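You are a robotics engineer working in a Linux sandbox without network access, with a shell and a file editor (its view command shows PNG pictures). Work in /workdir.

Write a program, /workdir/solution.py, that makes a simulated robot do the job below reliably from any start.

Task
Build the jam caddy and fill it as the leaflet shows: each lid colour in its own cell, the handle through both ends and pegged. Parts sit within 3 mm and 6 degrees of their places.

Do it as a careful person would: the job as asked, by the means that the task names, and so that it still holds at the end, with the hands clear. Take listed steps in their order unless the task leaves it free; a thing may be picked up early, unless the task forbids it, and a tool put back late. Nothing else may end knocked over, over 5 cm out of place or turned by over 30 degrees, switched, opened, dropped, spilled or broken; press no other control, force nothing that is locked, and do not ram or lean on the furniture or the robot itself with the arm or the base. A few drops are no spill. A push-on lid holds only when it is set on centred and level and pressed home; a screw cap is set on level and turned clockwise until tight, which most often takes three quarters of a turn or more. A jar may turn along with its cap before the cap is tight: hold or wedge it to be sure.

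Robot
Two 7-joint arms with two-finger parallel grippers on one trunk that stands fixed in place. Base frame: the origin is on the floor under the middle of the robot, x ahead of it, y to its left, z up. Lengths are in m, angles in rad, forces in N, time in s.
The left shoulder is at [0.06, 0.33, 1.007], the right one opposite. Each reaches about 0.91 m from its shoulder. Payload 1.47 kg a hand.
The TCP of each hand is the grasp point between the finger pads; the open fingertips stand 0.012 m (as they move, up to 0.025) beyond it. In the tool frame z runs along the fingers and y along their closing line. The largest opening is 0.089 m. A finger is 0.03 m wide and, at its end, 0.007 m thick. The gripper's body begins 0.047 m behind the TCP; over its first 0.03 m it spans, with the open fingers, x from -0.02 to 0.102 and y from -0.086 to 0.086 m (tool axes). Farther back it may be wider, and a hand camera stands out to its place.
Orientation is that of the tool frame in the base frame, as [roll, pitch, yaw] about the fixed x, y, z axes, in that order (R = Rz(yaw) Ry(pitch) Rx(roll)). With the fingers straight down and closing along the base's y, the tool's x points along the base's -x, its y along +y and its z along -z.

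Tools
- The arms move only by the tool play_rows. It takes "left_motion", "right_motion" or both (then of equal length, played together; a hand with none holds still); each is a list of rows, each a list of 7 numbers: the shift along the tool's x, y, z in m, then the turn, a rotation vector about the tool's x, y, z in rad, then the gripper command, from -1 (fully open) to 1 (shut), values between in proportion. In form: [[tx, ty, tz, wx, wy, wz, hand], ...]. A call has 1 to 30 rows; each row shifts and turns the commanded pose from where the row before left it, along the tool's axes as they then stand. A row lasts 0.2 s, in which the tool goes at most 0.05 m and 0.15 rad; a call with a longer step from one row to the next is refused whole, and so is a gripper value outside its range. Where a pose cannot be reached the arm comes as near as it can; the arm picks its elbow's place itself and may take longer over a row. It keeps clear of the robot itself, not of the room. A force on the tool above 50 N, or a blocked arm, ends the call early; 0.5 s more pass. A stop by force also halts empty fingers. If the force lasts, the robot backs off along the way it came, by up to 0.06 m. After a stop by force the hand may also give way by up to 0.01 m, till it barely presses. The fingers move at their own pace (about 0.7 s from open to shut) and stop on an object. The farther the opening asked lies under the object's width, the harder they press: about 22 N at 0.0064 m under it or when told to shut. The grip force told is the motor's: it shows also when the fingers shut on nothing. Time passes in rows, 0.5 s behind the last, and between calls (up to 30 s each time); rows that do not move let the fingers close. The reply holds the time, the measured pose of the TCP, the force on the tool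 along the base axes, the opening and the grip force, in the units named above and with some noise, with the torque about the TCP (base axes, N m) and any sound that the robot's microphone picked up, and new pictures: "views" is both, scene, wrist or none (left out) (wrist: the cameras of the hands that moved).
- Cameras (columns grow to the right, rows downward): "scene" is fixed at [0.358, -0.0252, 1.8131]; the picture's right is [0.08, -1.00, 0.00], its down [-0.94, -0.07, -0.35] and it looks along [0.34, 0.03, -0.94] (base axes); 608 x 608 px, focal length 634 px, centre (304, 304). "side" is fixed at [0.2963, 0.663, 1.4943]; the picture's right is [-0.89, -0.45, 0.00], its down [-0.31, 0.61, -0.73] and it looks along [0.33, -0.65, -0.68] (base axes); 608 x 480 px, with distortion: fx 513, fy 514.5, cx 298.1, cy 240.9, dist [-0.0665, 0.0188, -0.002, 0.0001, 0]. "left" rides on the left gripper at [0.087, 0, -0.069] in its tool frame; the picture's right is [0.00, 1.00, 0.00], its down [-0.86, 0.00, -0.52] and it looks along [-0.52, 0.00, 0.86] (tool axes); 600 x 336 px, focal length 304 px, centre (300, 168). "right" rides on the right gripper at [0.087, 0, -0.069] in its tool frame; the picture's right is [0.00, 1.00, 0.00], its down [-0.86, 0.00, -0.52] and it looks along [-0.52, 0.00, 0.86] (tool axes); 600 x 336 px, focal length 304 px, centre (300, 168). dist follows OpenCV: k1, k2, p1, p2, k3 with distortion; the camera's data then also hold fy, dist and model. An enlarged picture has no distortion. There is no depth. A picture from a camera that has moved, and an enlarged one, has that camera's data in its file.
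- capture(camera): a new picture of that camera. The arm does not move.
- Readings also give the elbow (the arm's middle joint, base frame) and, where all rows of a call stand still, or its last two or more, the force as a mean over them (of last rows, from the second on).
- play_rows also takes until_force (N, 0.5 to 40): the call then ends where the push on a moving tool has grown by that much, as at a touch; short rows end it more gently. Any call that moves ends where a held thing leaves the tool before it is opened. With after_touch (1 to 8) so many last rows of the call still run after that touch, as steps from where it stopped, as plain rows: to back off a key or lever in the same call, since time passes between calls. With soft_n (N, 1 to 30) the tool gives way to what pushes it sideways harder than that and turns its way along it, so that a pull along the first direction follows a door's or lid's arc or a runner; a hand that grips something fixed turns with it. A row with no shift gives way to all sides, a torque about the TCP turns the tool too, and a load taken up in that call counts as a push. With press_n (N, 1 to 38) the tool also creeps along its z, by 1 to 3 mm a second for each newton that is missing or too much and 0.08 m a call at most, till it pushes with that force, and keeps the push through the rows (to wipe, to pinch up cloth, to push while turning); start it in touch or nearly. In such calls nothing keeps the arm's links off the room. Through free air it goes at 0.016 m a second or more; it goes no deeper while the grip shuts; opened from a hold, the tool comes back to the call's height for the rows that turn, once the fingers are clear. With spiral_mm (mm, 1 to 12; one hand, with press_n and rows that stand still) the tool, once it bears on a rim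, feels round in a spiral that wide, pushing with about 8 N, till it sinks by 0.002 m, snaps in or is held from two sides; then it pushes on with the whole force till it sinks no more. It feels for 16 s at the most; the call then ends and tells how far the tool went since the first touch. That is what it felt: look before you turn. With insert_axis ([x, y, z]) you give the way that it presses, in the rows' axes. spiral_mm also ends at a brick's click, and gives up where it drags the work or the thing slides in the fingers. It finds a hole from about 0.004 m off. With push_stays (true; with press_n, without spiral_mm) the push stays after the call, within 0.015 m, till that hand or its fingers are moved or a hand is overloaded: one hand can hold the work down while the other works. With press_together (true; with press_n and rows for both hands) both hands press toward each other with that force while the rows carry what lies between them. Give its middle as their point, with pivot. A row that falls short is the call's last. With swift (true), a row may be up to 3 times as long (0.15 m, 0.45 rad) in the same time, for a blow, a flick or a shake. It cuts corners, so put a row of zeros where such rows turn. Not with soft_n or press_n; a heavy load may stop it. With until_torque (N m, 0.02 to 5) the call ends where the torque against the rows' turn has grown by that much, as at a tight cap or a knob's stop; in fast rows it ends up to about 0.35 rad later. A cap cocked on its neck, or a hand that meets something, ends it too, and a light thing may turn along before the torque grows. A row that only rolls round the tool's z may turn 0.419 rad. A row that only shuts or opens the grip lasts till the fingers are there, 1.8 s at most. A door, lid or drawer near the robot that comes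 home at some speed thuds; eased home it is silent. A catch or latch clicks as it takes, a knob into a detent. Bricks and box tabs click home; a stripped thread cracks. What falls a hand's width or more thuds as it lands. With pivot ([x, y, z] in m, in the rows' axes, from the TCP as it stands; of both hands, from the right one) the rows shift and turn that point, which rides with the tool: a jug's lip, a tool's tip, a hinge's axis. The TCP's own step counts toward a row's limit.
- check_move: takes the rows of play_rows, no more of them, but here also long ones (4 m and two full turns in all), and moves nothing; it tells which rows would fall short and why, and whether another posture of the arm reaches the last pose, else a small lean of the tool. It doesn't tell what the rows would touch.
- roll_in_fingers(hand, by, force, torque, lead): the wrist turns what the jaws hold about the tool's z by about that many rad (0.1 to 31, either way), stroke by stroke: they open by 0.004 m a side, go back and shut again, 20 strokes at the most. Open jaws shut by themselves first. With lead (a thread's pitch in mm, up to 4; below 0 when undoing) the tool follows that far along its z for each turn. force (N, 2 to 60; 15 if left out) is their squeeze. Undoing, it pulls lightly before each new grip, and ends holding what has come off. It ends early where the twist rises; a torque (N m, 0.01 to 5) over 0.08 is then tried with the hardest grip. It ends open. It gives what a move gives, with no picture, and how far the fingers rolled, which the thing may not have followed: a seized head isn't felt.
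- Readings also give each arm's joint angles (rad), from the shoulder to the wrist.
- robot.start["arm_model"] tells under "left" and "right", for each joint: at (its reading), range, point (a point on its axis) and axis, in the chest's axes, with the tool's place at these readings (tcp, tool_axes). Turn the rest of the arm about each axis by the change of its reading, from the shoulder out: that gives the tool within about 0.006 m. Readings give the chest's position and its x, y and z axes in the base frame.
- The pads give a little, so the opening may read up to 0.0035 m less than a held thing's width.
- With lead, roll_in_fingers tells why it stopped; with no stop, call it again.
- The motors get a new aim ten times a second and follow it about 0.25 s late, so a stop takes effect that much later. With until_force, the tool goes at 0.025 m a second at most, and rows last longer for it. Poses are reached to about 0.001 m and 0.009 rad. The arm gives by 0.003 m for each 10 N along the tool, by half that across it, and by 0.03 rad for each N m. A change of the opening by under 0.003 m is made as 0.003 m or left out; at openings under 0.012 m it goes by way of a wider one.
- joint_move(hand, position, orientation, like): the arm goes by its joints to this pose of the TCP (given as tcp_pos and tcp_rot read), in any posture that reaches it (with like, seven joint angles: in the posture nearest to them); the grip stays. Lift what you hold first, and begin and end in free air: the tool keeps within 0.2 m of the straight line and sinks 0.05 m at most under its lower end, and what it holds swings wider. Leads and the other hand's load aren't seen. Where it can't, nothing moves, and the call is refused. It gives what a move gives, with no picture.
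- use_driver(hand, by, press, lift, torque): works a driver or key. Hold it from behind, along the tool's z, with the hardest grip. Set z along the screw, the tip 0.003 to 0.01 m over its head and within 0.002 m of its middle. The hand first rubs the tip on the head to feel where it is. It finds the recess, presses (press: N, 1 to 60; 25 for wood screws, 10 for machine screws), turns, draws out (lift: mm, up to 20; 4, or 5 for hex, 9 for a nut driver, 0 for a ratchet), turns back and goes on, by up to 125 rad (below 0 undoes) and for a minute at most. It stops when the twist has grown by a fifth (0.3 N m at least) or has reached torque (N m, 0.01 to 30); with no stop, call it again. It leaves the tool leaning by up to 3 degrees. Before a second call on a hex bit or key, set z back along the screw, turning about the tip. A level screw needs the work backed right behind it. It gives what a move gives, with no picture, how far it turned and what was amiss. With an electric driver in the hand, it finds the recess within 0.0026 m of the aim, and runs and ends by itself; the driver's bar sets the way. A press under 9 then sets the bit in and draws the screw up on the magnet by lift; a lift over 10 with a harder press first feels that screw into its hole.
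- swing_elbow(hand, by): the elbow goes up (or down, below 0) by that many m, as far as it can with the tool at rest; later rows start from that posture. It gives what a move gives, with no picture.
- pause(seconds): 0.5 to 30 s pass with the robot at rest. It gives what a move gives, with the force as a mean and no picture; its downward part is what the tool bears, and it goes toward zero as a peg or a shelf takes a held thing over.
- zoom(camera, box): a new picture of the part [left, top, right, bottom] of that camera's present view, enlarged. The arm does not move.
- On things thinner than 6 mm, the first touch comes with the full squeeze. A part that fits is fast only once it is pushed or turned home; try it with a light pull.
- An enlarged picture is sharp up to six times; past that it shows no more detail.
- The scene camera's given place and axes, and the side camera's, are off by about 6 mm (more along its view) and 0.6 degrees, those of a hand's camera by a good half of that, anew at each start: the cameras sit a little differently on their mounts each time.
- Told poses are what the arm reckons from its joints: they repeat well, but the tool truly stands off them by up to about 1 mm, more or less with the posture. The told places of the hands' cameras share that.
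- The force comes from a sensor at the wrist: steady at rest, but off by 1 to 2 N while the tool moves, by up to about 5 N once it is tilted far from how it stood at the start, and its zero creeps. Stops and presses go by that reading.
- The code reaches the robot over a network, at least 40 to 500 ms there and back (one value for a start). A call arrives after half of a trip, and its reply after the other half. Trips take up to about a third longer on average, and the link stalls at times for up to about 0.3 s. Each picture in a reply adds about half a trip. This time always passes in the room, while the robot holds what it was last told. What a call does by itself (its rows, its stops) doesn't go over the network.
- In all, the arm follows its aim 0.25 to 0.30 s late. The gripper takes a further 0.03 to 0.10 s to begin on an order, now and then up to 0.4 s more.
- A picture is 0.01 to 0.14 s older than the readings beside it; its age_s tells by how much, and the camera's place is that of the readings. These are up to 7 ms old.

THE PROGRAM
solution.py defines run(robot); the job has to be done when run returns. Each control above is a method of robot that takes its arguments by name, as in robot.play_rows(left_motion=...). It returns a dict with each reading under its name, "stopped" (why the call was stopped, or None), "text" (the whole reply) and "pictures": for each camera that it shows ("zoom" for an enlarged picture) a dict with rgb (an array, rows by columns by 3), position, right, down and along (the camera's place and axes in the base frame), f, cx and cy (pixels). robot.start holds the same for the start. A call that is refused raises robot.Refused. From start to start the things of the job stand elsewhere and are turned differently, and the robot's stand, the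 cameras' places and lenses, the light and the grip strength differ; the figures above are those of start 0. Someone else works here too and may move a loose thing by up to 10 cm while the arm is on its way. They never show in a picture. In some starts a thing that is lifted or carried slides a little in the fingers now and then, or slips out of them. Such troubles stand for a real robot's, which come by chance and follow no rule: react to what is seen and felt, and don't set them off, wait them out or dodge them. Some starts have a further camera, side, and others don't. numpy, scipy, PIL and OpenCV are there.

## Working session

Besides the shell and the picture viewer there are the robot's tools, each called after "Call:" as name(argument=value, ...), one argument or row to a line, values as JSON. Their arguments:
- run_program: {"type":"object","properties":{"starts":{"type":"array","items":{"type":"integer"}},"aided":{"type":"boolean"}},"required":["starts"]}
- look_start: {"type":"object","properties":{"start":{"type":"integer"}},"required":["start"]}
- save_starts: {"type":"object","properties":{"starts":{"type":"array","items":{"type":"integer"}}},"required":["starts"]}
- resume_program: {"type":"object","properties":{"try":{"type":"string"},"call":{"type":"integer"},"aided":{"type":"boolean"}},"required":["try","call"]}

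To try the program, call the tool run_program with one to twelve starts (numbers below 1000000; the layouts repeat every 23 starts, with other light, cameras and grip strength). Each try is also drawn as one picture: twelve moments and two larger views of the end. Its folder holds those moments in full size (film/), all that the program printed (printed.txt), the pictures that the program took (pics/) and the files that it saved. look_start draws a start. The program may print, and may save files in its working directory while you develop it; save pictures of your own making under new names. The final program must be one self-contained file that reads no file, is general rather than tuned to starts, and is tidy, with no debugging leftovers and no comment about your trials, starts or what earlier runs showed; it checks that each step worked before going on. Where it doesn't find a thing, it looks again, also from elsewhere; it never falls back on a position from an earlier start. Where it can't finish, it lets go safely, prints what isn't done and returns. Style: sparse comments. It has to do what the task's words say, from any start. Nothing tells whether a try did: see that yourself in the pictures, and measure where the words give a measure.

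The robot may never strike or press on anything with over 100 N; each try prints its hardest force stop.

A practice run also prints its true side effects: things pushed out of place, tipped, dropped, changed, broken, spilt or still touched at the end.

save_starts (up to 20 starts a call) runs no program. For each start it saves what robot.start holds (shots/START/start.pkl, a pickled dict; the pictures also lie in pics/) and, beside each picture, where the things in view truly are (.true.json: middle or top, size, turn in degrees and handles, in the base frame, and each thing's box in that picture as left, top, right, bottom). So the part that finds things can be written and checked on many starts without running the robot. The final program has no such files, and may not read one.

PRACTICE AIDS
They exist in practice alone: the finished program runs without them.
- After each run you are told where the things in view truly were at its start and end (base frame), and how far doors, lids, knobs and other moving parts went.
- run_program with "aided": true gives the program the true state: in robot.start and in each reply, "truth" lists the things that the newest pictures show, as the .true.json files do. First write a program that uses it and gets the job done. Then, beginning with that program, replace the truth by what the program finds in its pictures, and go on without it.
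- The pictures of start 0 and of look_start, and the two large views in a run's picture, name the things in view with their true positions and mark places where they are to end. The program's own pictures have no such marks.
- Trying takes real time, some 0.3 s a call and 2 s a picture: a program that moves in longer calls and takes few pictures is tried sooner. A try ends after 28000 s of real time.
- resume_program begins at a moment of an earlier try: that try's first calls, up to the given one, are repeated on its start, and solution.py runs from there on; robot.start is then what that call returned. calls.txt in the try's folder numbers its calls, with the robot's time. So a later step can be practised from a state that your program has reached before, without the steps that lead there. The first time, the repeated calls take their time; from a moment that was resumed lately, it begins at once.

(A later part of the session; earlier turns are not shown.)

View /workdir/runs/002_start0/z0.png

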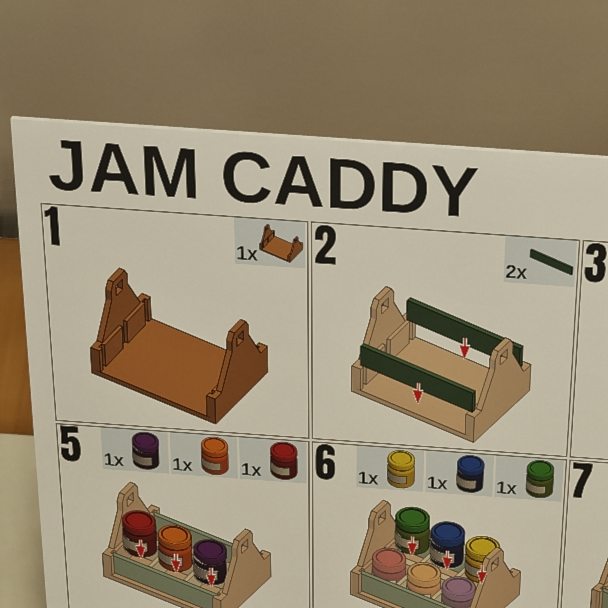

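View /workdir/runs/002_start0/z1.png

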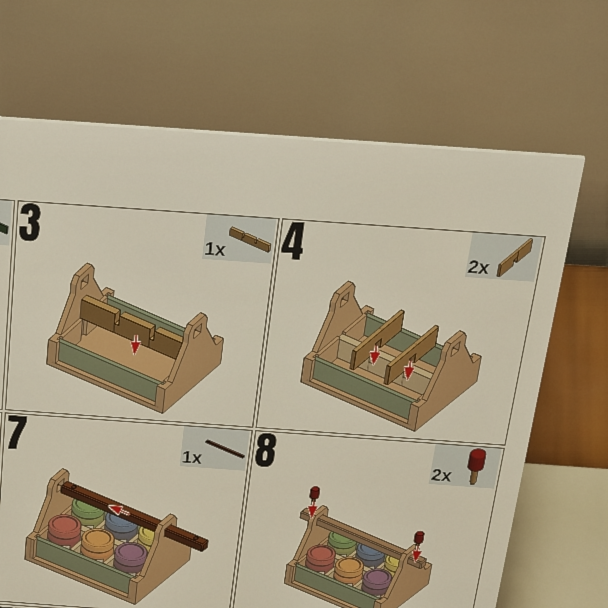

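View /workdir/runs/002_start0/z2.png

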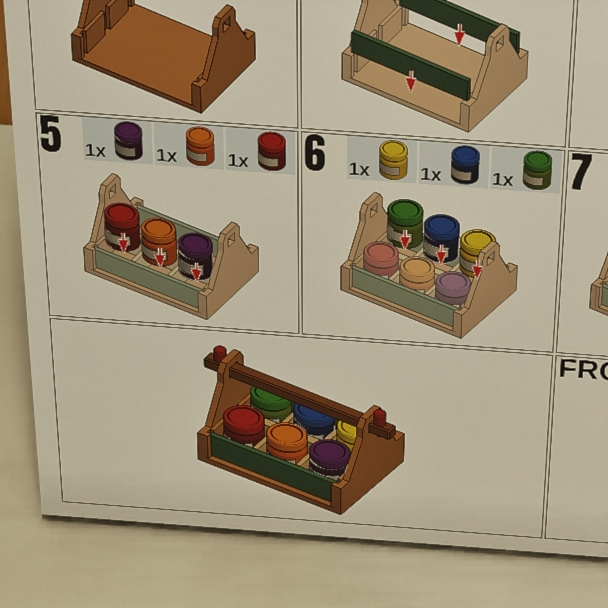

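View /workdir/runs/002_start0/z3.png

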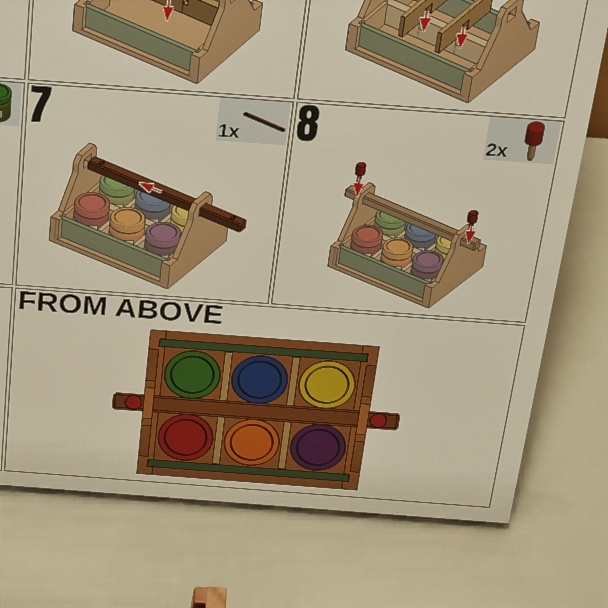

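View /workdir/runs/002_start0/z5.png

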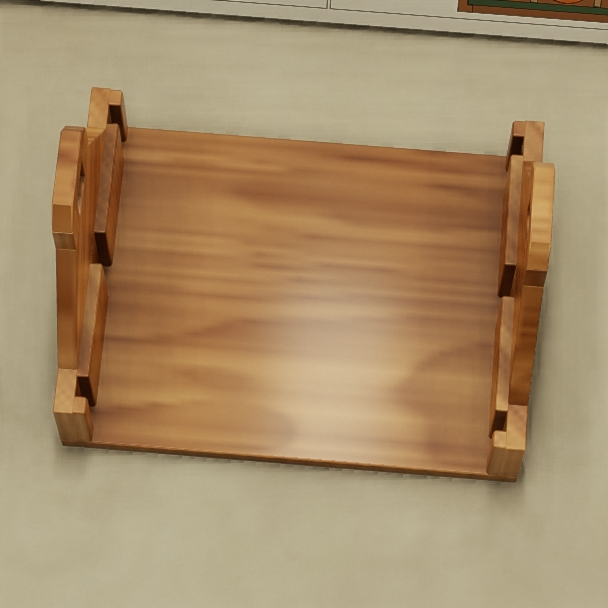

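View /workdir/runs/002_start0/z6.png

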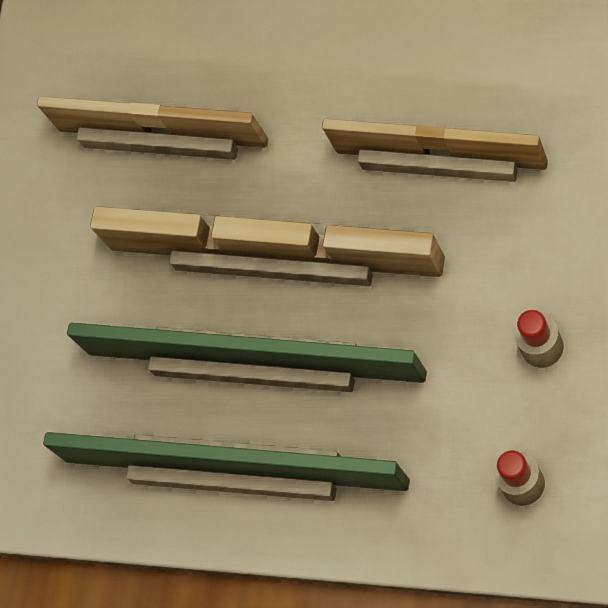

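View /workdir/runs/002_start0/z7.png

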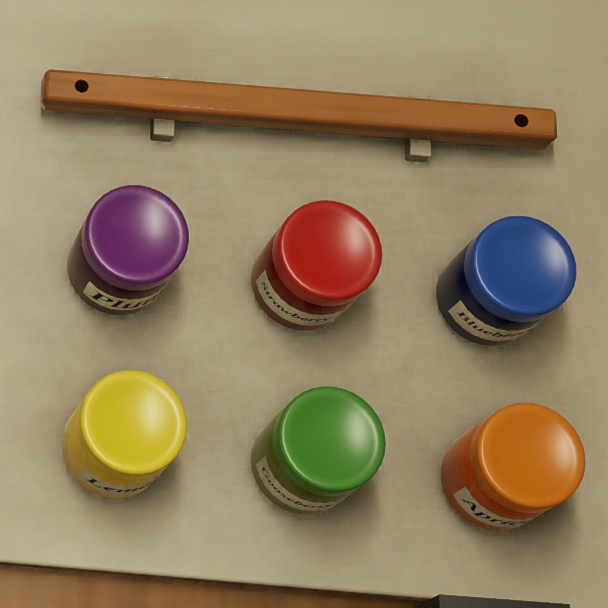

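View /workdir/runs/002_start0/z8.png

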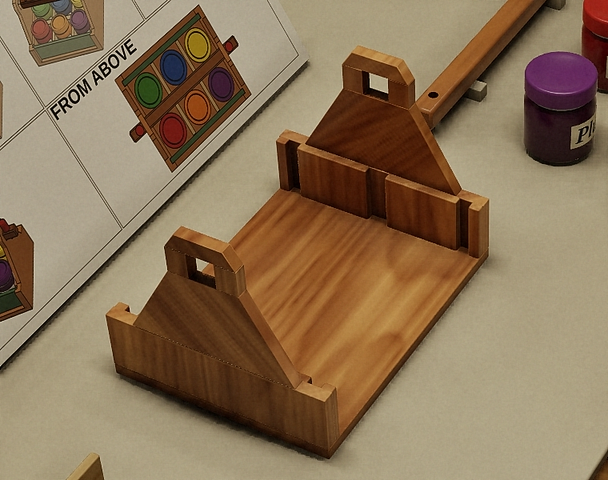

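View /workdir/runs/002_start0/z9.png

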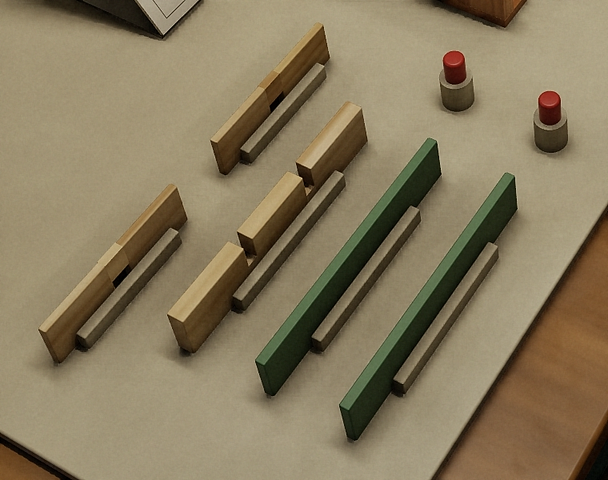

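View /workdir/runs/002_start0/film.png

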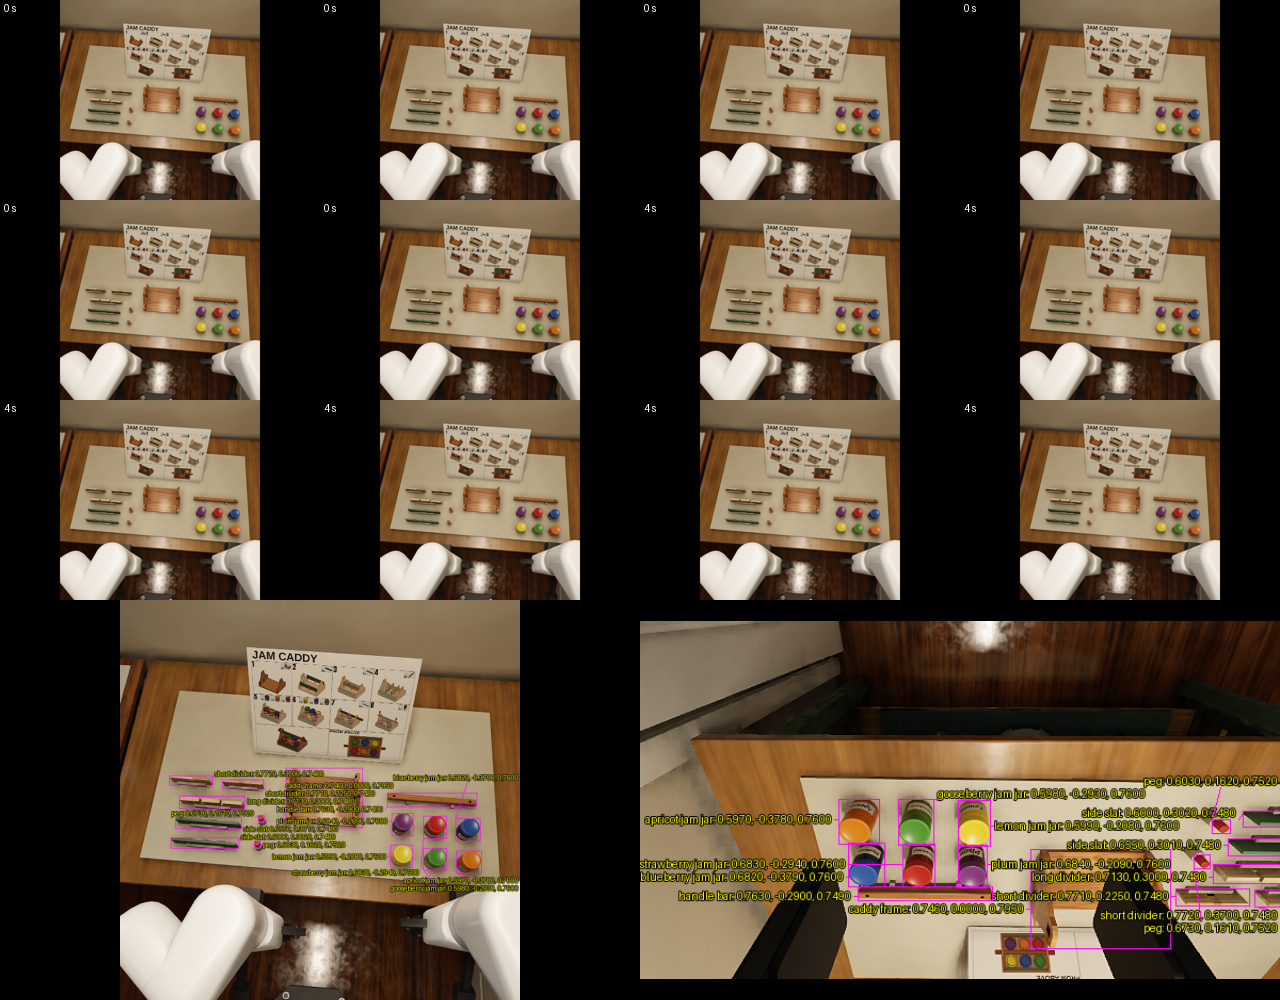

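```bash
cd /workdir; cat > /tmp/a.py <<'EOF'
import pickle, json, numpy as np
from PIL import Image
ims=[]
for s in range(20):
    d=pickle.load(open(f'shots/{s}/start.pkl','rb'))
    t=json.load(open(f'shots/{s}/pics/000_scene.true.json'))['things']
    p=d['pictures']['scene']
    print(s, list(d['pictures']), np.round(p['position'],3), np.round(p['along'],2), p['f'], p['rgb'].shape, d['chest position'], d['left_tcp_pos'], d['right_tcp_pos'], {k:(v['f'],v['rgb'].shape) for k,v in d['pictures'].items()})
    for x in t:
        print('    ',x['name'],x['centre'],x['size'],x['yaw'],x['foot_top_z'])
    ims.append(p['rgb'])
for k in range(0,20,6):
    g=ims[k:k+6]
    W=Image.new('RGB',(608*3,608*2))
    for i,im in enumerate(g): W.paste(Image.fromarray(im),((i%3)*608,(i//3)*608))
    W.save(f'/tmp/m{k//6}.png')
print(d.keys()); print(d['arm_model'])
EOF
python3 /tmp/a.py > /tmp/a.txt; grep -v '^    ' /tmp/a.txt; grep 'caddy' /tmp/a.txt
```

```text
0 ['scene', 'right', 'left', 'side'] [ 0.358 -0.025  1.813] [ 0.34  0.03 -0.94] 633.9 (608, 608, 3) [0.0001, 0.0, 1.007] [0.3813, 0.0895, 1.0623] [0.4047, -0.2245, 1.0918] {'scene': (633.9, (608, 608, 3)), 'right': (304.1, (336, 600, 3)), 'left': (304.1, (336, 600, 3)), 'side': (513.0, (480, 608, 3))}
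1 ['scene', 'right', 'left', 'side'] [0.285 0.248 2.126] [ 0.26 -0.17 -0.95] 810.1 (608, 608, 3) [0.0001, 0.0002, 1.0071] [0.4426, 0.1368, 1.0008] [0.3844, -0.2579, 1.0615] {'scene': (810.1, (608, 608, 3)), 'right': (304.1, (336, 600, 3)), 'left': (304.1, (336, 600, 3)), 'side': (527.2, (480, 608, 3))}
2 ['scene', 'right', 'left', 'side'] [0.405 0.281 1.802] [ 0.16 -0.24 -0.96] 627.2 (608, 608, 3) [0.0, 0.0, 1.007] [0.4341, 0.16, 1.0557] [0.5247, -0.2247, 0.9912] {'scene': (627.2, (608, 608, 3)), 'right': (304.1, (336, 600, 3)), 'left': (304.1, (336, 600, 3)), 'side': (453.4, (480, 608, 3))}
3 ['scene', 'right', 'left', 'side'] [ 0.362 -0.089  1.817] [ 0.23  0.06 -0.97] 627.5 (608, 608, 3) [0.0, -0.0002, 1.0071] [0.3848, 0.071, 1.0862] [0.4567, -0.3613, 1.0642] {'scene': (627.5, (608, 608, 3)), 'right': (304.1, (336, 600, 3)), 'left': (304.1, (336, 600, 3)), 'side': (603.5, (480, 608, 3))}
4 ['scene', 'right', 'left', 'side'] [ 0.362 -0.035  1.822] [ 0.23  0.02 -0.97] 642.8 (608, 608, 3) [-0.0, 0.0, 1.0071] [0.386, 0.0648, 1.0708] [0.3844, -0.2581, 1.0918] {'scene': (642.8, (608, 608, 3)), 'right': (304.1, (336, 600, 3)), 'left': (304.1, (336, 600, 3)), 'side': (490.3, (480, 608, 3))}
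5 ['scene', 'right', 'left', 'side'] [ 0.244 -0.236  2.142] [ 0.25  0.11 -0.96] 835.2 (608, 608, 3) [0.0001, -0.0002, 1.0071] [0.3771, 0.1047, 1.0899] [0.4058, -0.2225, 1.0859] {'scene': (835.2, (608, 608, 3)), 'right': (304.1, (336, 600, 3)), 'left': (304.1, (336, 600, 3)), 'side': (542.5, (480, 608, 3))}
6 ['scene', 'right', 'left', 'side'] [0.412 0.276 1.788] [ 0.18 -0.28 -0.94] 622.4 (608, 608, 3) [-0.0001, -0.0001, 1.0069] [0.454, 0.0898, 1.0334] [0.4236, -0.1863, 1.083] {'scene': (622.4, (608, 608, 3)), 'right': (304.1, (336, 600, 3)), 'left': (304.1, (336, 600, 3)), 'side': (418.4, (480, 608, 3))}
7 ['scene', 'right', 'left', 'side'] [ 0.365 -0.118  1.818] [ 0.21  0.07 -0.97] 622.1 (608, 608, 3) [-0.0, 0.0, 1.007] [0.3881, 0.0522, 1.0688] [0.4481, -0.3405, 1.0287] {'scene': (622.1, (608, 608, 3)), 'right': (304.1, (336, 600, 3)), 'left': (304.1, (336, 600, 3)), 'side': (500.6, (480, 608, 3))}
8 ['scene', 'right', 'left', 'side'] [ 0.412 -0.091  1.839] [ 0.28  0.01 -0.96] 656.6 (608, 608, 3) [-0.0001, -0.0002, 1.0071] [0.461, 0.0423, 1.0068] [0.4121, -0.3397, 1.0643] {'scene': (656.6, (608, 608, 3)), 'right': (304.1, (336, 600, 3)), 'left': (304.1, (336, 600, 3)), 'side': (417.7, (480, 608, 3))}
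9 ['scene', 'right', 'left', 'side'] [ 0.577 -0.163  1.849] [ 0.06  0.08 -0.99] 643.9 (608, 608, 3) [0.0002, -0.0001, 1.0071] [0.4573, 0.0718, 1.0113] [0.4352, -0.3156, 1.0502] {'scene': (643.9, (608, 608, 3)), 'right': (304.1, (336, 600, 3)), 'left': (304.1, (336, 600, 3)), 'side': (510.1, (480, 608, 3))}
10 ['scene', 'right', 'left', 'side'] [0.259 0.005 2.146] [ 0.33 -0.04 -0.94] 819.3 (608, 608, 3) [0.0, -0.0002, 1.0068] [0.4438, 0.1288, 1.0496] [0.3783, -0.2659, 1.0604] {'scene': (819.3, (608, 608, 3)), 'right': (304.1, (336, 600, 3)), 'left': (304.1, (336, 600, 3)), 'side': (487.5, (480, 608, 3))}
11 ['scene', 'right', 'left', 'side'] [0.28  0.21  2.146] [ 0.23 -0.18 -0.96] 766.6 (608, 608, 3) [-0.0, -0.0, 1.007] [0.3834, 0.0815, 1.0856] [0.4523, -0.2673, 1.0267] {'scene': (766.6, (608, 608, 3)), 'right': (304.1, (336, 600, 3)), 'left': (304.1, (336, 600, 3)), 'side': (521.7, (480, 608, 3))}
12 ['scene', 'right', 'left', 'side'] [ 0.373 -0.124  1.882] [ 0.19  0.08 -0.98] 657.9 (608, 608, 3) [-0.0002, -0.0001, 1.007] [0.395, 0.5494, 1.0822] [0.4604, -0.3438, 1.0479] {'scene': (657.9, (608, 608, 3)), 'right': (304.1, (336, 600, 3)), 'left': (304.1, (336, 600, 3)), 'side': (477.6, (480, 608, 3))}
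13 ['scene', 'right', 'left', 'side'] [0.395 0.014 1.917] [ 0.24 -0.04 -0.97] 672.9 (608, 608, 3) [0.0, -0.0001, 1.0071] [0.4954, 0.6066, 1.0048] [0.4332, -0.3024, 1.0279] {'scene': (672.9, (608, 608, 3)), 'right': (304.1, (336, 600, 3)), 'left': (304.1, (336, 600, 3)), 'side': (588.5, (480, 608, 3))}
14 ['scene', 'right', 'left', 'side'] [ 0.432 -0.177  1.816] [ 0.26  0.1  -0.96] 666.5 (608, 608, 3) [-0.0, 0.0001, 1.0069] [0.45, 0.1079, 1.0568] [0.4112, -0.341, 1.0679] {'scene': (666.5, (608, 608, 3)), 'right': (304.1, (336, 600, 3)), 'left': (304.1, (336, 600, 3)), 'side': (442.7, (480, 608, 3))}
15 ['scene', 'right', 'left', 'side'] [0.221 0.073 1.857] [ 0.39 -0.06 -0.92] 654.1 (608, 608, 3) [0.0, 0.0001, 1.0071] [0.4736, 0.6387, 1.0018] [0.566, -0.2834, 1.0052] {'scene': (654.1, (608, 608, 3)), 'right': (304.1, (336, 600, 3)), 'left': (304.1, (336, 600, 3)), 'side': (603.5, (480, 608, 3))}
16 ['scene', 'right', 'left', 'side'] [0.396 0.133 1.821] [ 0.2  -0.1  -0.97] 557.4 (608, 608, 3) [0.0, -0.0, 1.007] [0.448, 0.1161, 1.0479] [0.4113, -0.2121, 1.0375] {'scene': (557.4, (608, 608, 3)), 'right': (304.1, (336, 600, 3)), 'left': (304.1, (336, 600, 3)), 'side': (532.1, (480, 608, 3))}
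17 ['scene', 'right', 'left', 'side'] [ 0.388 -0.298  1.798] [ 0.25  0.19 -0.95] 741.4 (608, 608, 3) [0.0002, -0.0, 1.0071] [0.3893, 0.0426, 1.065] [0.3849, -0.3258, 1.0965] {'scene': (741.4, (608, 608, 3)), 'right': (304.1, (336, 600, 3)), 'left': (304.1, (336, 600, 3)), 'side': (497.7, (480, 608, 3))}
18 ['scene', 'right', 'left', 'side'] [ 0.429 -0.132  1.82 ] [ 0.2   0.11 -0.97] 702.2 (608, 608, 3) [-0.0, 0.0001, 1.0071] [0.4473, 0.1201, 1.0456] [0.3608, -0.1521, 1.0918] {'scene': (702.2, (608, 608, 3)), 'right': (304.1, (336, 600, 3)), 'left': (304.1, (336, 600, 3)), 'side': (498.5, (480, 608, 3))}
19 ['scene', 'right', 'left', 'side'] [ 0.422 -0.002  1.83 ] [ 0.17  0.03 -0.99] 632.4 (608, 608, 3) [0.0001, 0.0001, 1.0071] [0.4497, 0.1082, 1.053] [0.4277, -0.1765, 1.0802] {'scene': (632.4, (608, 608, 3)), 'right': (304.1, (336, 600, 3)), 'left': (304.1, (336, 600, 3)), 'side': (530.3, (480, 608, 3))}
dict_keys(['stopped', 'text', 'clock', 'left_tcp_pos', 'left_tcp_rot', 'left_ft_force', 'left_wrist_torque', 'left_width', 'left_grip_force', 'left_joint angles', 'left_elbow', 'right_tcp_pos', 'right_tcp_rot', 'right_ft_force', 'right_wrist_torque', 'right_width', 'right_grip_force', 'right_joint angles', 'right_elbow', 'chest position', 'chest axes', 'pictures', 'arm_model'])
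{'left': {'at': [0.47909, -0.10664, 0.03648, 1.91201, 0.00279, 1.3357, -2.62934], 'range': [[-3.05433, 3.05433], [-2.02458, 2.05949], [-3.05433, 3.05433], [-0.05236, 3.15905], [-3.05433, 3.05433], [-1.65806, 3.10669], [-3.05433, 3.05433]], 'point': [[0.06, 0.33, 0.0], [0.06, 0.33, 0.0], [0.0323, 0.3444, 0.2913], [0.0777, 0.3186, 0.2969], [0.3832, 0.1456, 0.2927], [0.3832, 0.1456, 0.2927], [0.4495, 0.1083, 0.1958]], 'axis': [[0.0, 0.0, -1.0], [0.461, 0.8874, 0.0], [0.0945, -0.0491, -0.9943], [0.4928, 0.8701, 0.0039], [-0.8467, 0.4786, 0.2324], [0.4923, 0.8704, 0.0011], [-0.001, -0.0007, 1.0]], 'slides': [False, False, False, False, False, False, False], 'tcp': [0.4497, 0.1084, 0.046], 'tool_axes': [[-1.0, 0.0024, -0.001], [0.0024, 1.0, 0.0007], [0.001, 0.0007, -1.0]]}, 'right': {'at': [1.45613, -0.45553, -0.83881, 1.98479, -0.33545, 1.47672, -2.43822], 'range': [[-3.05433, 3.05433], [-2.02458, 2.05949], [-3.05433, 3.05433], [-0.05236, 3.15905], [-3.05433, 3.05433], [-1.65806, 3.10669], [-3.05433, 3.05433]], 'point': [[0.06, -0.33, 0.0], [0.06, -0.33, 0.0], [0.0453, -0.458, 0.2631], [0.0877, -0.4312, 0.2786], [0.3694, -0.2257, 0.3199], [0.3694, -0.2257, 0.3199], [0.4276, -0.1765, 0.223]], 'axis': [[0.0, 0.0, 1.0], [-0.9934, 0.1144, 0.0], [-0.0503, -0.437, 0.8981], [-0.5876, 0.74, 0.3272], [0.7596, 0.6438, -0.0921], [-0.6466, 0.7628, -0.0006], [0.0017, 0.0007, -1.0]], 'slides': [False, False, False, False, False, False, False], 'tcp': [0.4278, -0.1764, 0.0732], 'tool_axes': [[-1.0, 0.0003, -0.0017], [0.0003, 1.0, 0.0007], [0.0017, 0.0007, -1.0]]}}
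     caddy frame [0.746, 0.0, 0.795] [0.187, 0.141, 0.128] -91.0 [0.731, 0.858]
     caddy frame [0.743, 0.02, 0.795] [0.187, 0.141, 0.128] -87.0 [0.731, 0.858]
     caddy frame [0.716, 0.061, 0.795] [0.187, 0.141, 0.128] -89.0 [0.731, 0.858]
     caddy frame [0.745, -0.028, 0.795] [0.187, 0.141, 0.128] -92.0 [0.731, 0.858]
     caddy frame [0.731, -0.01, 0.795] [0.187, 0.141, 0.128] -92.0 [0.731, 0.858]
     caddy frame [0.724, -0.043, 0.795] [0.187, 0.141, 0.128] -93.0 [0.731, 0.858]
     caddy frame [0.742, 0.017, 0.795] [0.187, 0.141, 0.128] -89.0 [0.731, 0.858]
     caddy frame [0.737, -0.038, 0.795] [0.187, 0.141, 0.128] -92.0 [0.731, 0.858]
     caddy frame [0.732, -0.077, 0.795] [0.187, 0.141, 0.128] -93.0 [0.731, 0.858]
     caddy frame [0.743, -0.07, 0.795] [0.187, 0.141, 0.128] -93.0 [0.731, 0.858]
     caddy frame [0.731, -0.041, 0.795] [0.187, 0.141, 0.128] -88.0 [0.731, 0.858]
     caddy frame [0.721, -0.025, 0.795] [0.187, 0.141, 0.128] -92.0 [0.731, 0.858]
     caddy frame [0.734, -0.024, 0.795] [0.187, 0.141, 0.128] -91.0 [0.731, 0.858]
     caddy frame [0.741, -0.035, 0.795] [0.187, 0.141, 0.128] -89.0 [0.731, 0.858]
     caddy frame [0.738, -0.065, 0.795] [0.187, 0.141, 0.128] -87.0 [0.731, 0.858]
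     caddy frame [0.734, 0.021, 0.795] [0.187, 0.141, 0.128] -91.0 [0.731, 0.858]
     caddy frame [0.726, 0.056, 0.795] [0.187, 0.141, 0.128] -89.0 [0.731, 0.858]
     caddy frame [0.713, -0.066, 0.795] [0.187, 0.141, 0.128] -91.0 [0.731, 0.858]
     caddy frame [0.739, 0.028, 0.795] [0.187, 0.141, 0.128] -92.0 [0.731, 0.858]
     caddy frame [0.74, 0.039, 0.795] [0.187, 0.141, 0.128] -91.0 [0.731, 0.858]
```

View /tmp/m0.png

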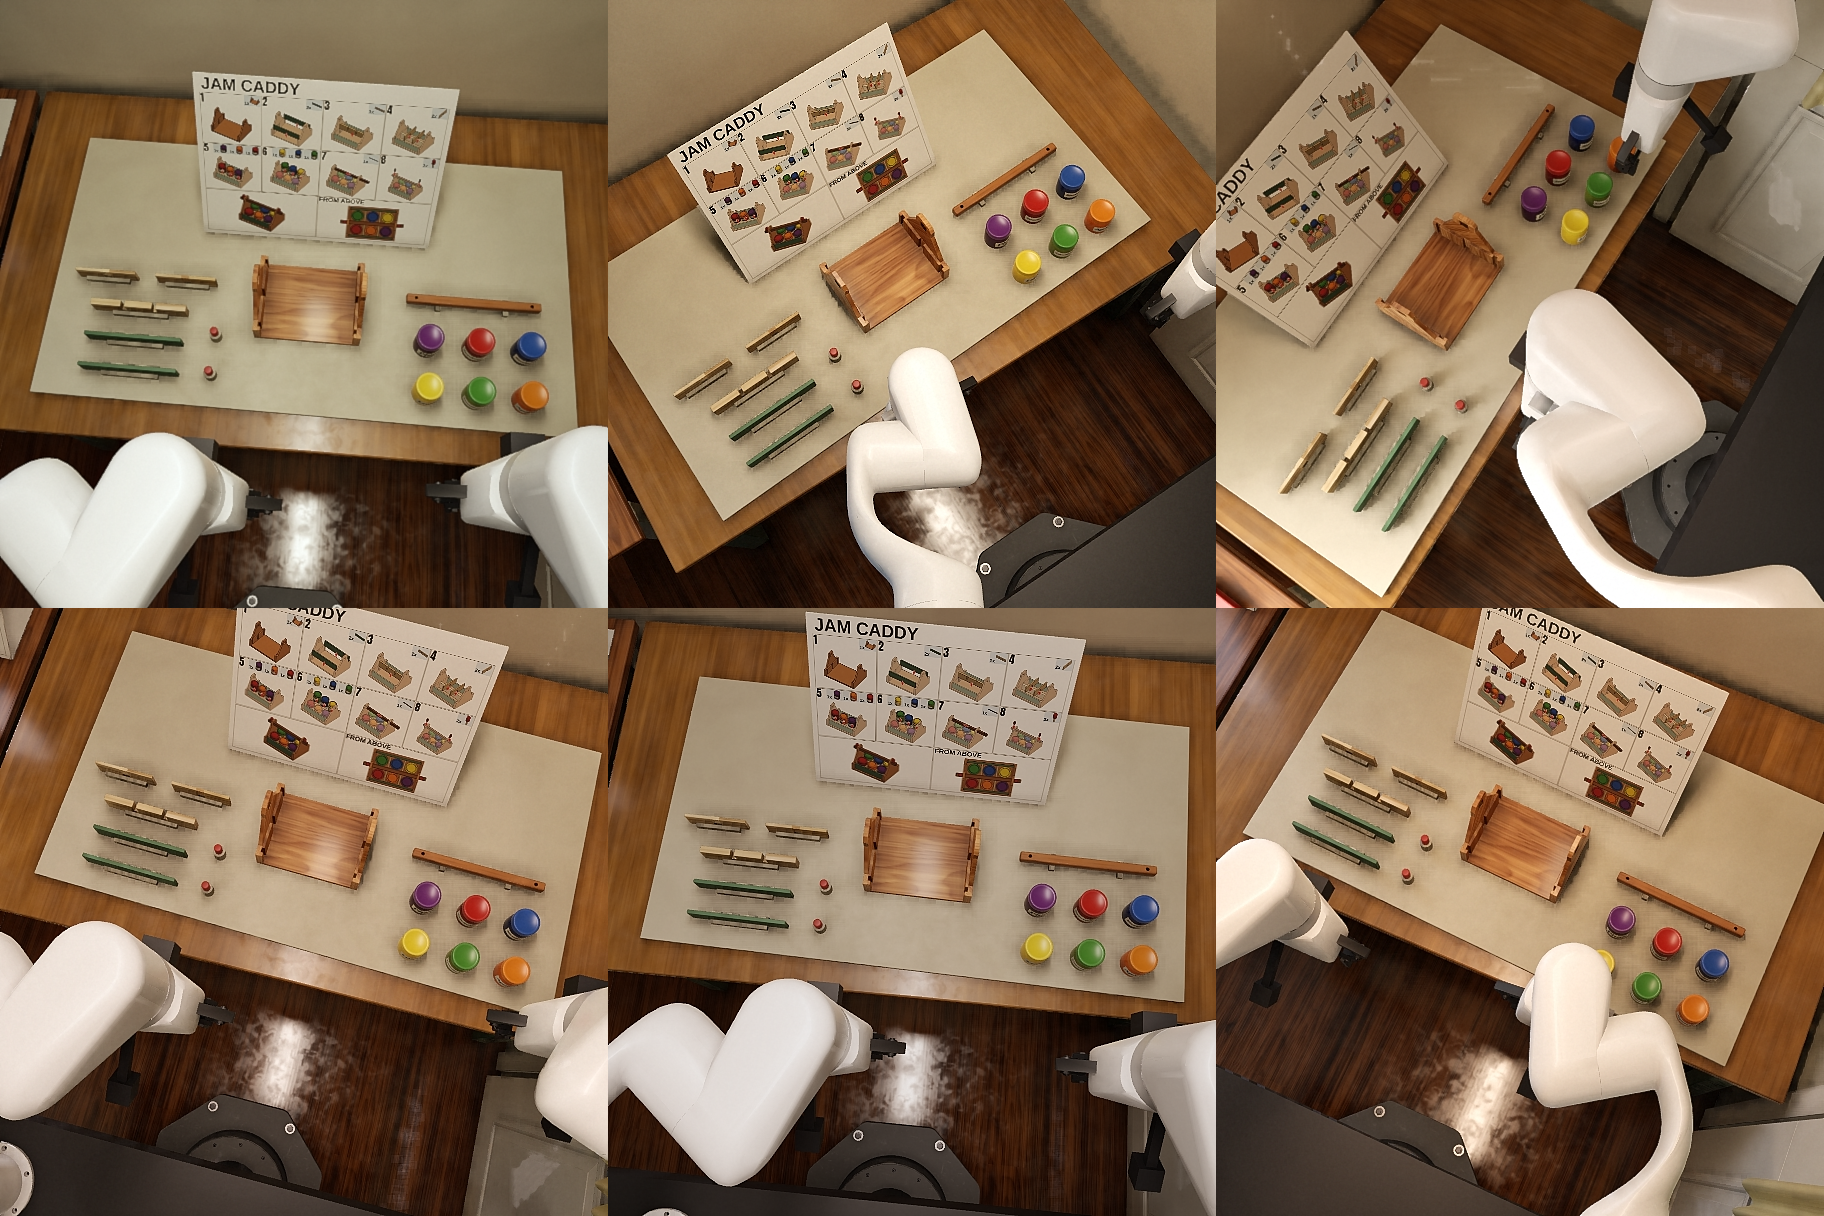

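```bash
cd /workdir; cat > /tmp/b.py <<'EOF'
import pickle, json, numpy as np
for s in range(20):
    T={}
    t=[]
    for cam in ['scene','side','left','right']:
        for x in json.load(open(f'shots/{s}/pics/000_{cam}.true.json'))['things']:
            k=(x['name'],tuple(x['centre']))
            if k not in T: T[k]=x
    t=list(T.values())
    c=[x for x in t if x['name']=='caddy frame'][0]
    a=np.radians(c['yaw']+90); R=np.array([[np.cos(a),np.sin(a)],[-np.sin(a),np.cos(a)]])
    out=[]
    for x in sorted(t,key=lambda x:x['name']):
        if x is c: continue
        d=R@(np.array(x['centre'][:2])-c['centre'][:2])*1000
        out.append(f"{x['name'][:3]}({d[0]:.0f},{d[1]:.0f},{x['yaw']-c['yaw']:.0f})")
    print(s,len(t),' '.join(out))
EOF
python3 /tmp/b.py
```

```text
0 15 apr(-142,-381,-8) blu(-57,-380,-7) goo(-143,-296,-24) han(22,-290,0) lem(-143,-211,10) lon(-38,299,0) peg(-146,159,0) peg(-76,160,0) plu(-58,-210,9) sho(20,370,0) sho(21,225,0) sid(-151,299,0) sid(-96,299,0) str(-58,-295,-25)
1 15 apr(-143,-381,-8) blu(-58,-380,-7) goo(-144,-296,-24) han(21,-289,0) lem(-144,-211,10) lon(-38,299,0) peg(-146,159,0) peg(-76,159,0) plu(-59,-210,9) sho(19,370,0) sho(21,225,0) sid(-152,299,0) sid(-96,299,0) str(-59,-295,-25)
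2 15 apr(-144,-381,-8) blu(-59,-381,-7) goo(-144,-296,-24) han(21,-290,0) lem(-145,-211,10) lon(-39,300,0) peg(-146,160,0) peg(-76,159,0) plu(-60,-211,9) sho(20,370,0) sho(21,225,0) sid(-152,299,0) sid(-97,300,0) str(-59,-296,-25)
3 15 apr(-145,-380,-8) blu(-60,-380,-7) goo(-145,-295,-24) han(20,-289,0) lem(-145,-210,10) lon(-36,300,0) peg(-145,160,0) peg(-75,160,0) plu(-60,-210,9) sho(22,370,0) sho(22,225,0) sid(-150,300,0) sid(-95,300,0) str(-60,-295,-25)
4 15 apr(-142,-381,-8) blu(-57,-380,-7) goo(-143,-296,-24) han(22,-289,0) lem(-144,-211,10) lon(-39,300,0) peg(-147,159,0) peg(-77,159,0) plu(-59,-210,9) sho(19,371,0) sho(20,226,0) sid(-153,299,0) sid(-98,300,0) str(-58,-295,-25)
5 15 apr(-143,-381,-8) blu(-58,-380,-7) goo(-144,-296,-24) han(21,-289,0) lem(-144,-211,10) lon(-40,300,0) peg(-147,160,0) peg(-76,160,0) plu(-59,-210,9) sho(20,371,0) sho(20,225,0) sid(-152,299,0) sid(-97,299,0) str(-59,-295,-25)
6 15 apr(-148,-378,-8) blu(-63,-379,-7) goo(-147,-293,-24) han(18,-290,0) lem(-147,-208,10) lon(-35,301,0) peg(-144,162,0) peg(-74,160,0) plu(-62,-209,9) sho(24,370,0) sho(24,225,0) sid(-148,302,0) sid(-93,301,0) str(-62,-294,-25)
7 15 apr(-145,-380,-8) blu(-60,-379,-7) goo(-145,-295,-24) han(20,-289,0) lem(-145,-210,10) lon(-37,300,0) peg(-146,160,0) peg(-76,160,0) plu(-60,-210,9) sho(21,370,0) sho(22,225,0) sid(-151,300,0) sid(-96,300,0) str(-60,-295,-25)
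8 16 apr(-148,-379,-8) blu(-63,-380,-7) cre(60,-1,0) goo(-147,-294,-24) han(18,-290,0) lem(-146,-209,10) lon(-34,300,0) peg(-144,161,0) peg(-73,160,0) plu(-61,-209,9) sho(26,370,0) sho(24,225,0) sid(-147,301,0) sid(-92,301,0) str(-62,-295,-25)
9 15 apr(-141,-381,-8) blu(-56,-380,-7) goo(-143,-296,-24) han(22,-290,0) lem(-143,-211,10) lon(-39,299,0) peg(-146,159,0) peg(-75,159,0) plu(-58,-210,9) sho(20,371,0) sho(21,225,0) sid(-152,298,0) sid(-97,299,0) str(-58,-295,-25)
10 15 apr(-145,-380,-8) blu(-60,-380,-7) goo(-145,-295,-24) han(20,-290,0) lem(-145,-210,10) lon(-37,300,0) peg(-144,160,0) peg(-74,160,0) plu(-60,-210,9) sho(22,370,0) sho(22,225,0) sid(-150,300,0) sid(-95,300,0) str(-60,-295,-25)
11 15 apr(-147,-379,-8) blu(-62,-380,-7) goo(-146,-294,-24) han(19,-291,0) lem(-146,-209,10) lon(-35,300,0) peg(-145,160,0) peg(-75,160,0) plu(-61,-210,9) sho(24,370,0) sho(23,225,0) sid(-149,300,0) sid(-94,300,0) str(-61,-295,-25)
12 15 apr(-146,-380,-8) blu(-61,-379,-7) goo(-146,-295,-24) han(19,-290,0) lem(-145,-210,10) lon(-35,300,0) peg(-144,161,0) peg(-74,161,0) plu(-60,-209,9) sho(24,370,0) sho(23,225,0) sid(-148,300,0) sid(-93,300,0) str(-61,-294,-25)
13 16 apr(-144,-381,-8) blu(-59,-380,-7) goo(-144,-296,-24) han(21,-290,0) lem(-144,-211,10) lon(-38,300,0) peg(-145,160,0) peg(-75,159,0) plu(-59,-210,9) scr(-13,745,-1) sho(21,370,0) sho(22,225,0) sid(-151,300,0) sid(-96,300,0) str(-59,-295,-25)
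14 15 apr(-144,-380,-8) blu(-59,-380,-7) goo(-144,-295,-24) han(21,-289,0) lem(-144,-211,10) lon(-37,300,0) peg(-145,160,0) peg(-76,160,0) plu(-59,-210,9) sho(21,370,0) sho(22,225,0) sid(-151,299,0) sid(-95,299,0) str(-59,-295,-25)
15 16 apr(-145,-381,-8) blu(-60,-380,-7) goo(-145,-296,-24) han(20,-291,0) lem(-145,-211,10) lon(-37,299,0) peg(-146,159,0) peg(-76,160,0) plu(-60,-210,9) scr(-31,689,1) sho(22,369,0) sho(22,224,0) sid(-150,299,0) sid(-95,299,0) str(-60,-295,-25)
16 15 apr(-146,-381,-8) blu(-61,-380,-7) goo(-145,-296,-24) han(20,-290,0) lem(-145,-211,10) lon(-37,300,0) peg(-145,160,0) peg(-75,159,0) plu(-60,-210,9) sho(22,370,0) sho(22,225,0) sid(-150,300,0) sid(-95,300,0) str(-60,-295,-25)
17 15 apr(-144,-381,-8) blu(-59,-380,-7) goo(-145,-296,-24) han(20,-290,0) lem(-145,-211,10) lon(-38,300,0) peg(-146,159,0) peg(-76,160,0) plu(-60,-210,9) sho(22,370,0) sho(21,225,0) sid(-151,299,0) sid(-96,300,0) str(-60,-295,-25)
18 15 apr(-143,-380,-8) blu(-58,-380,-7) goo(-143,-295,-24) han(22,-289,0) lem(-144,-211,10) lon(-39,300,0) peg(-147,159,0) peg(-77,159,0) plu(-59,-210,9) sho(19,371,0) sho(20,226,0) sid(-153,299,0) sid(-98,300,0) str(-58,-295,-25)
19 15 apr(-144,-381,-8) blu(-59,-380,-7) goo(-145,-296,-24) han(20,-291,0) lem(-144,-211,10) lon(-37,299,0) peg(-145,159,0) peg(-75,160,0) plu(-59,-210,9) sho(22,369,0) sho(22,224,0) sid(-150,299,0) sid(-95,299,0) str(-60,-295,-25)
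```

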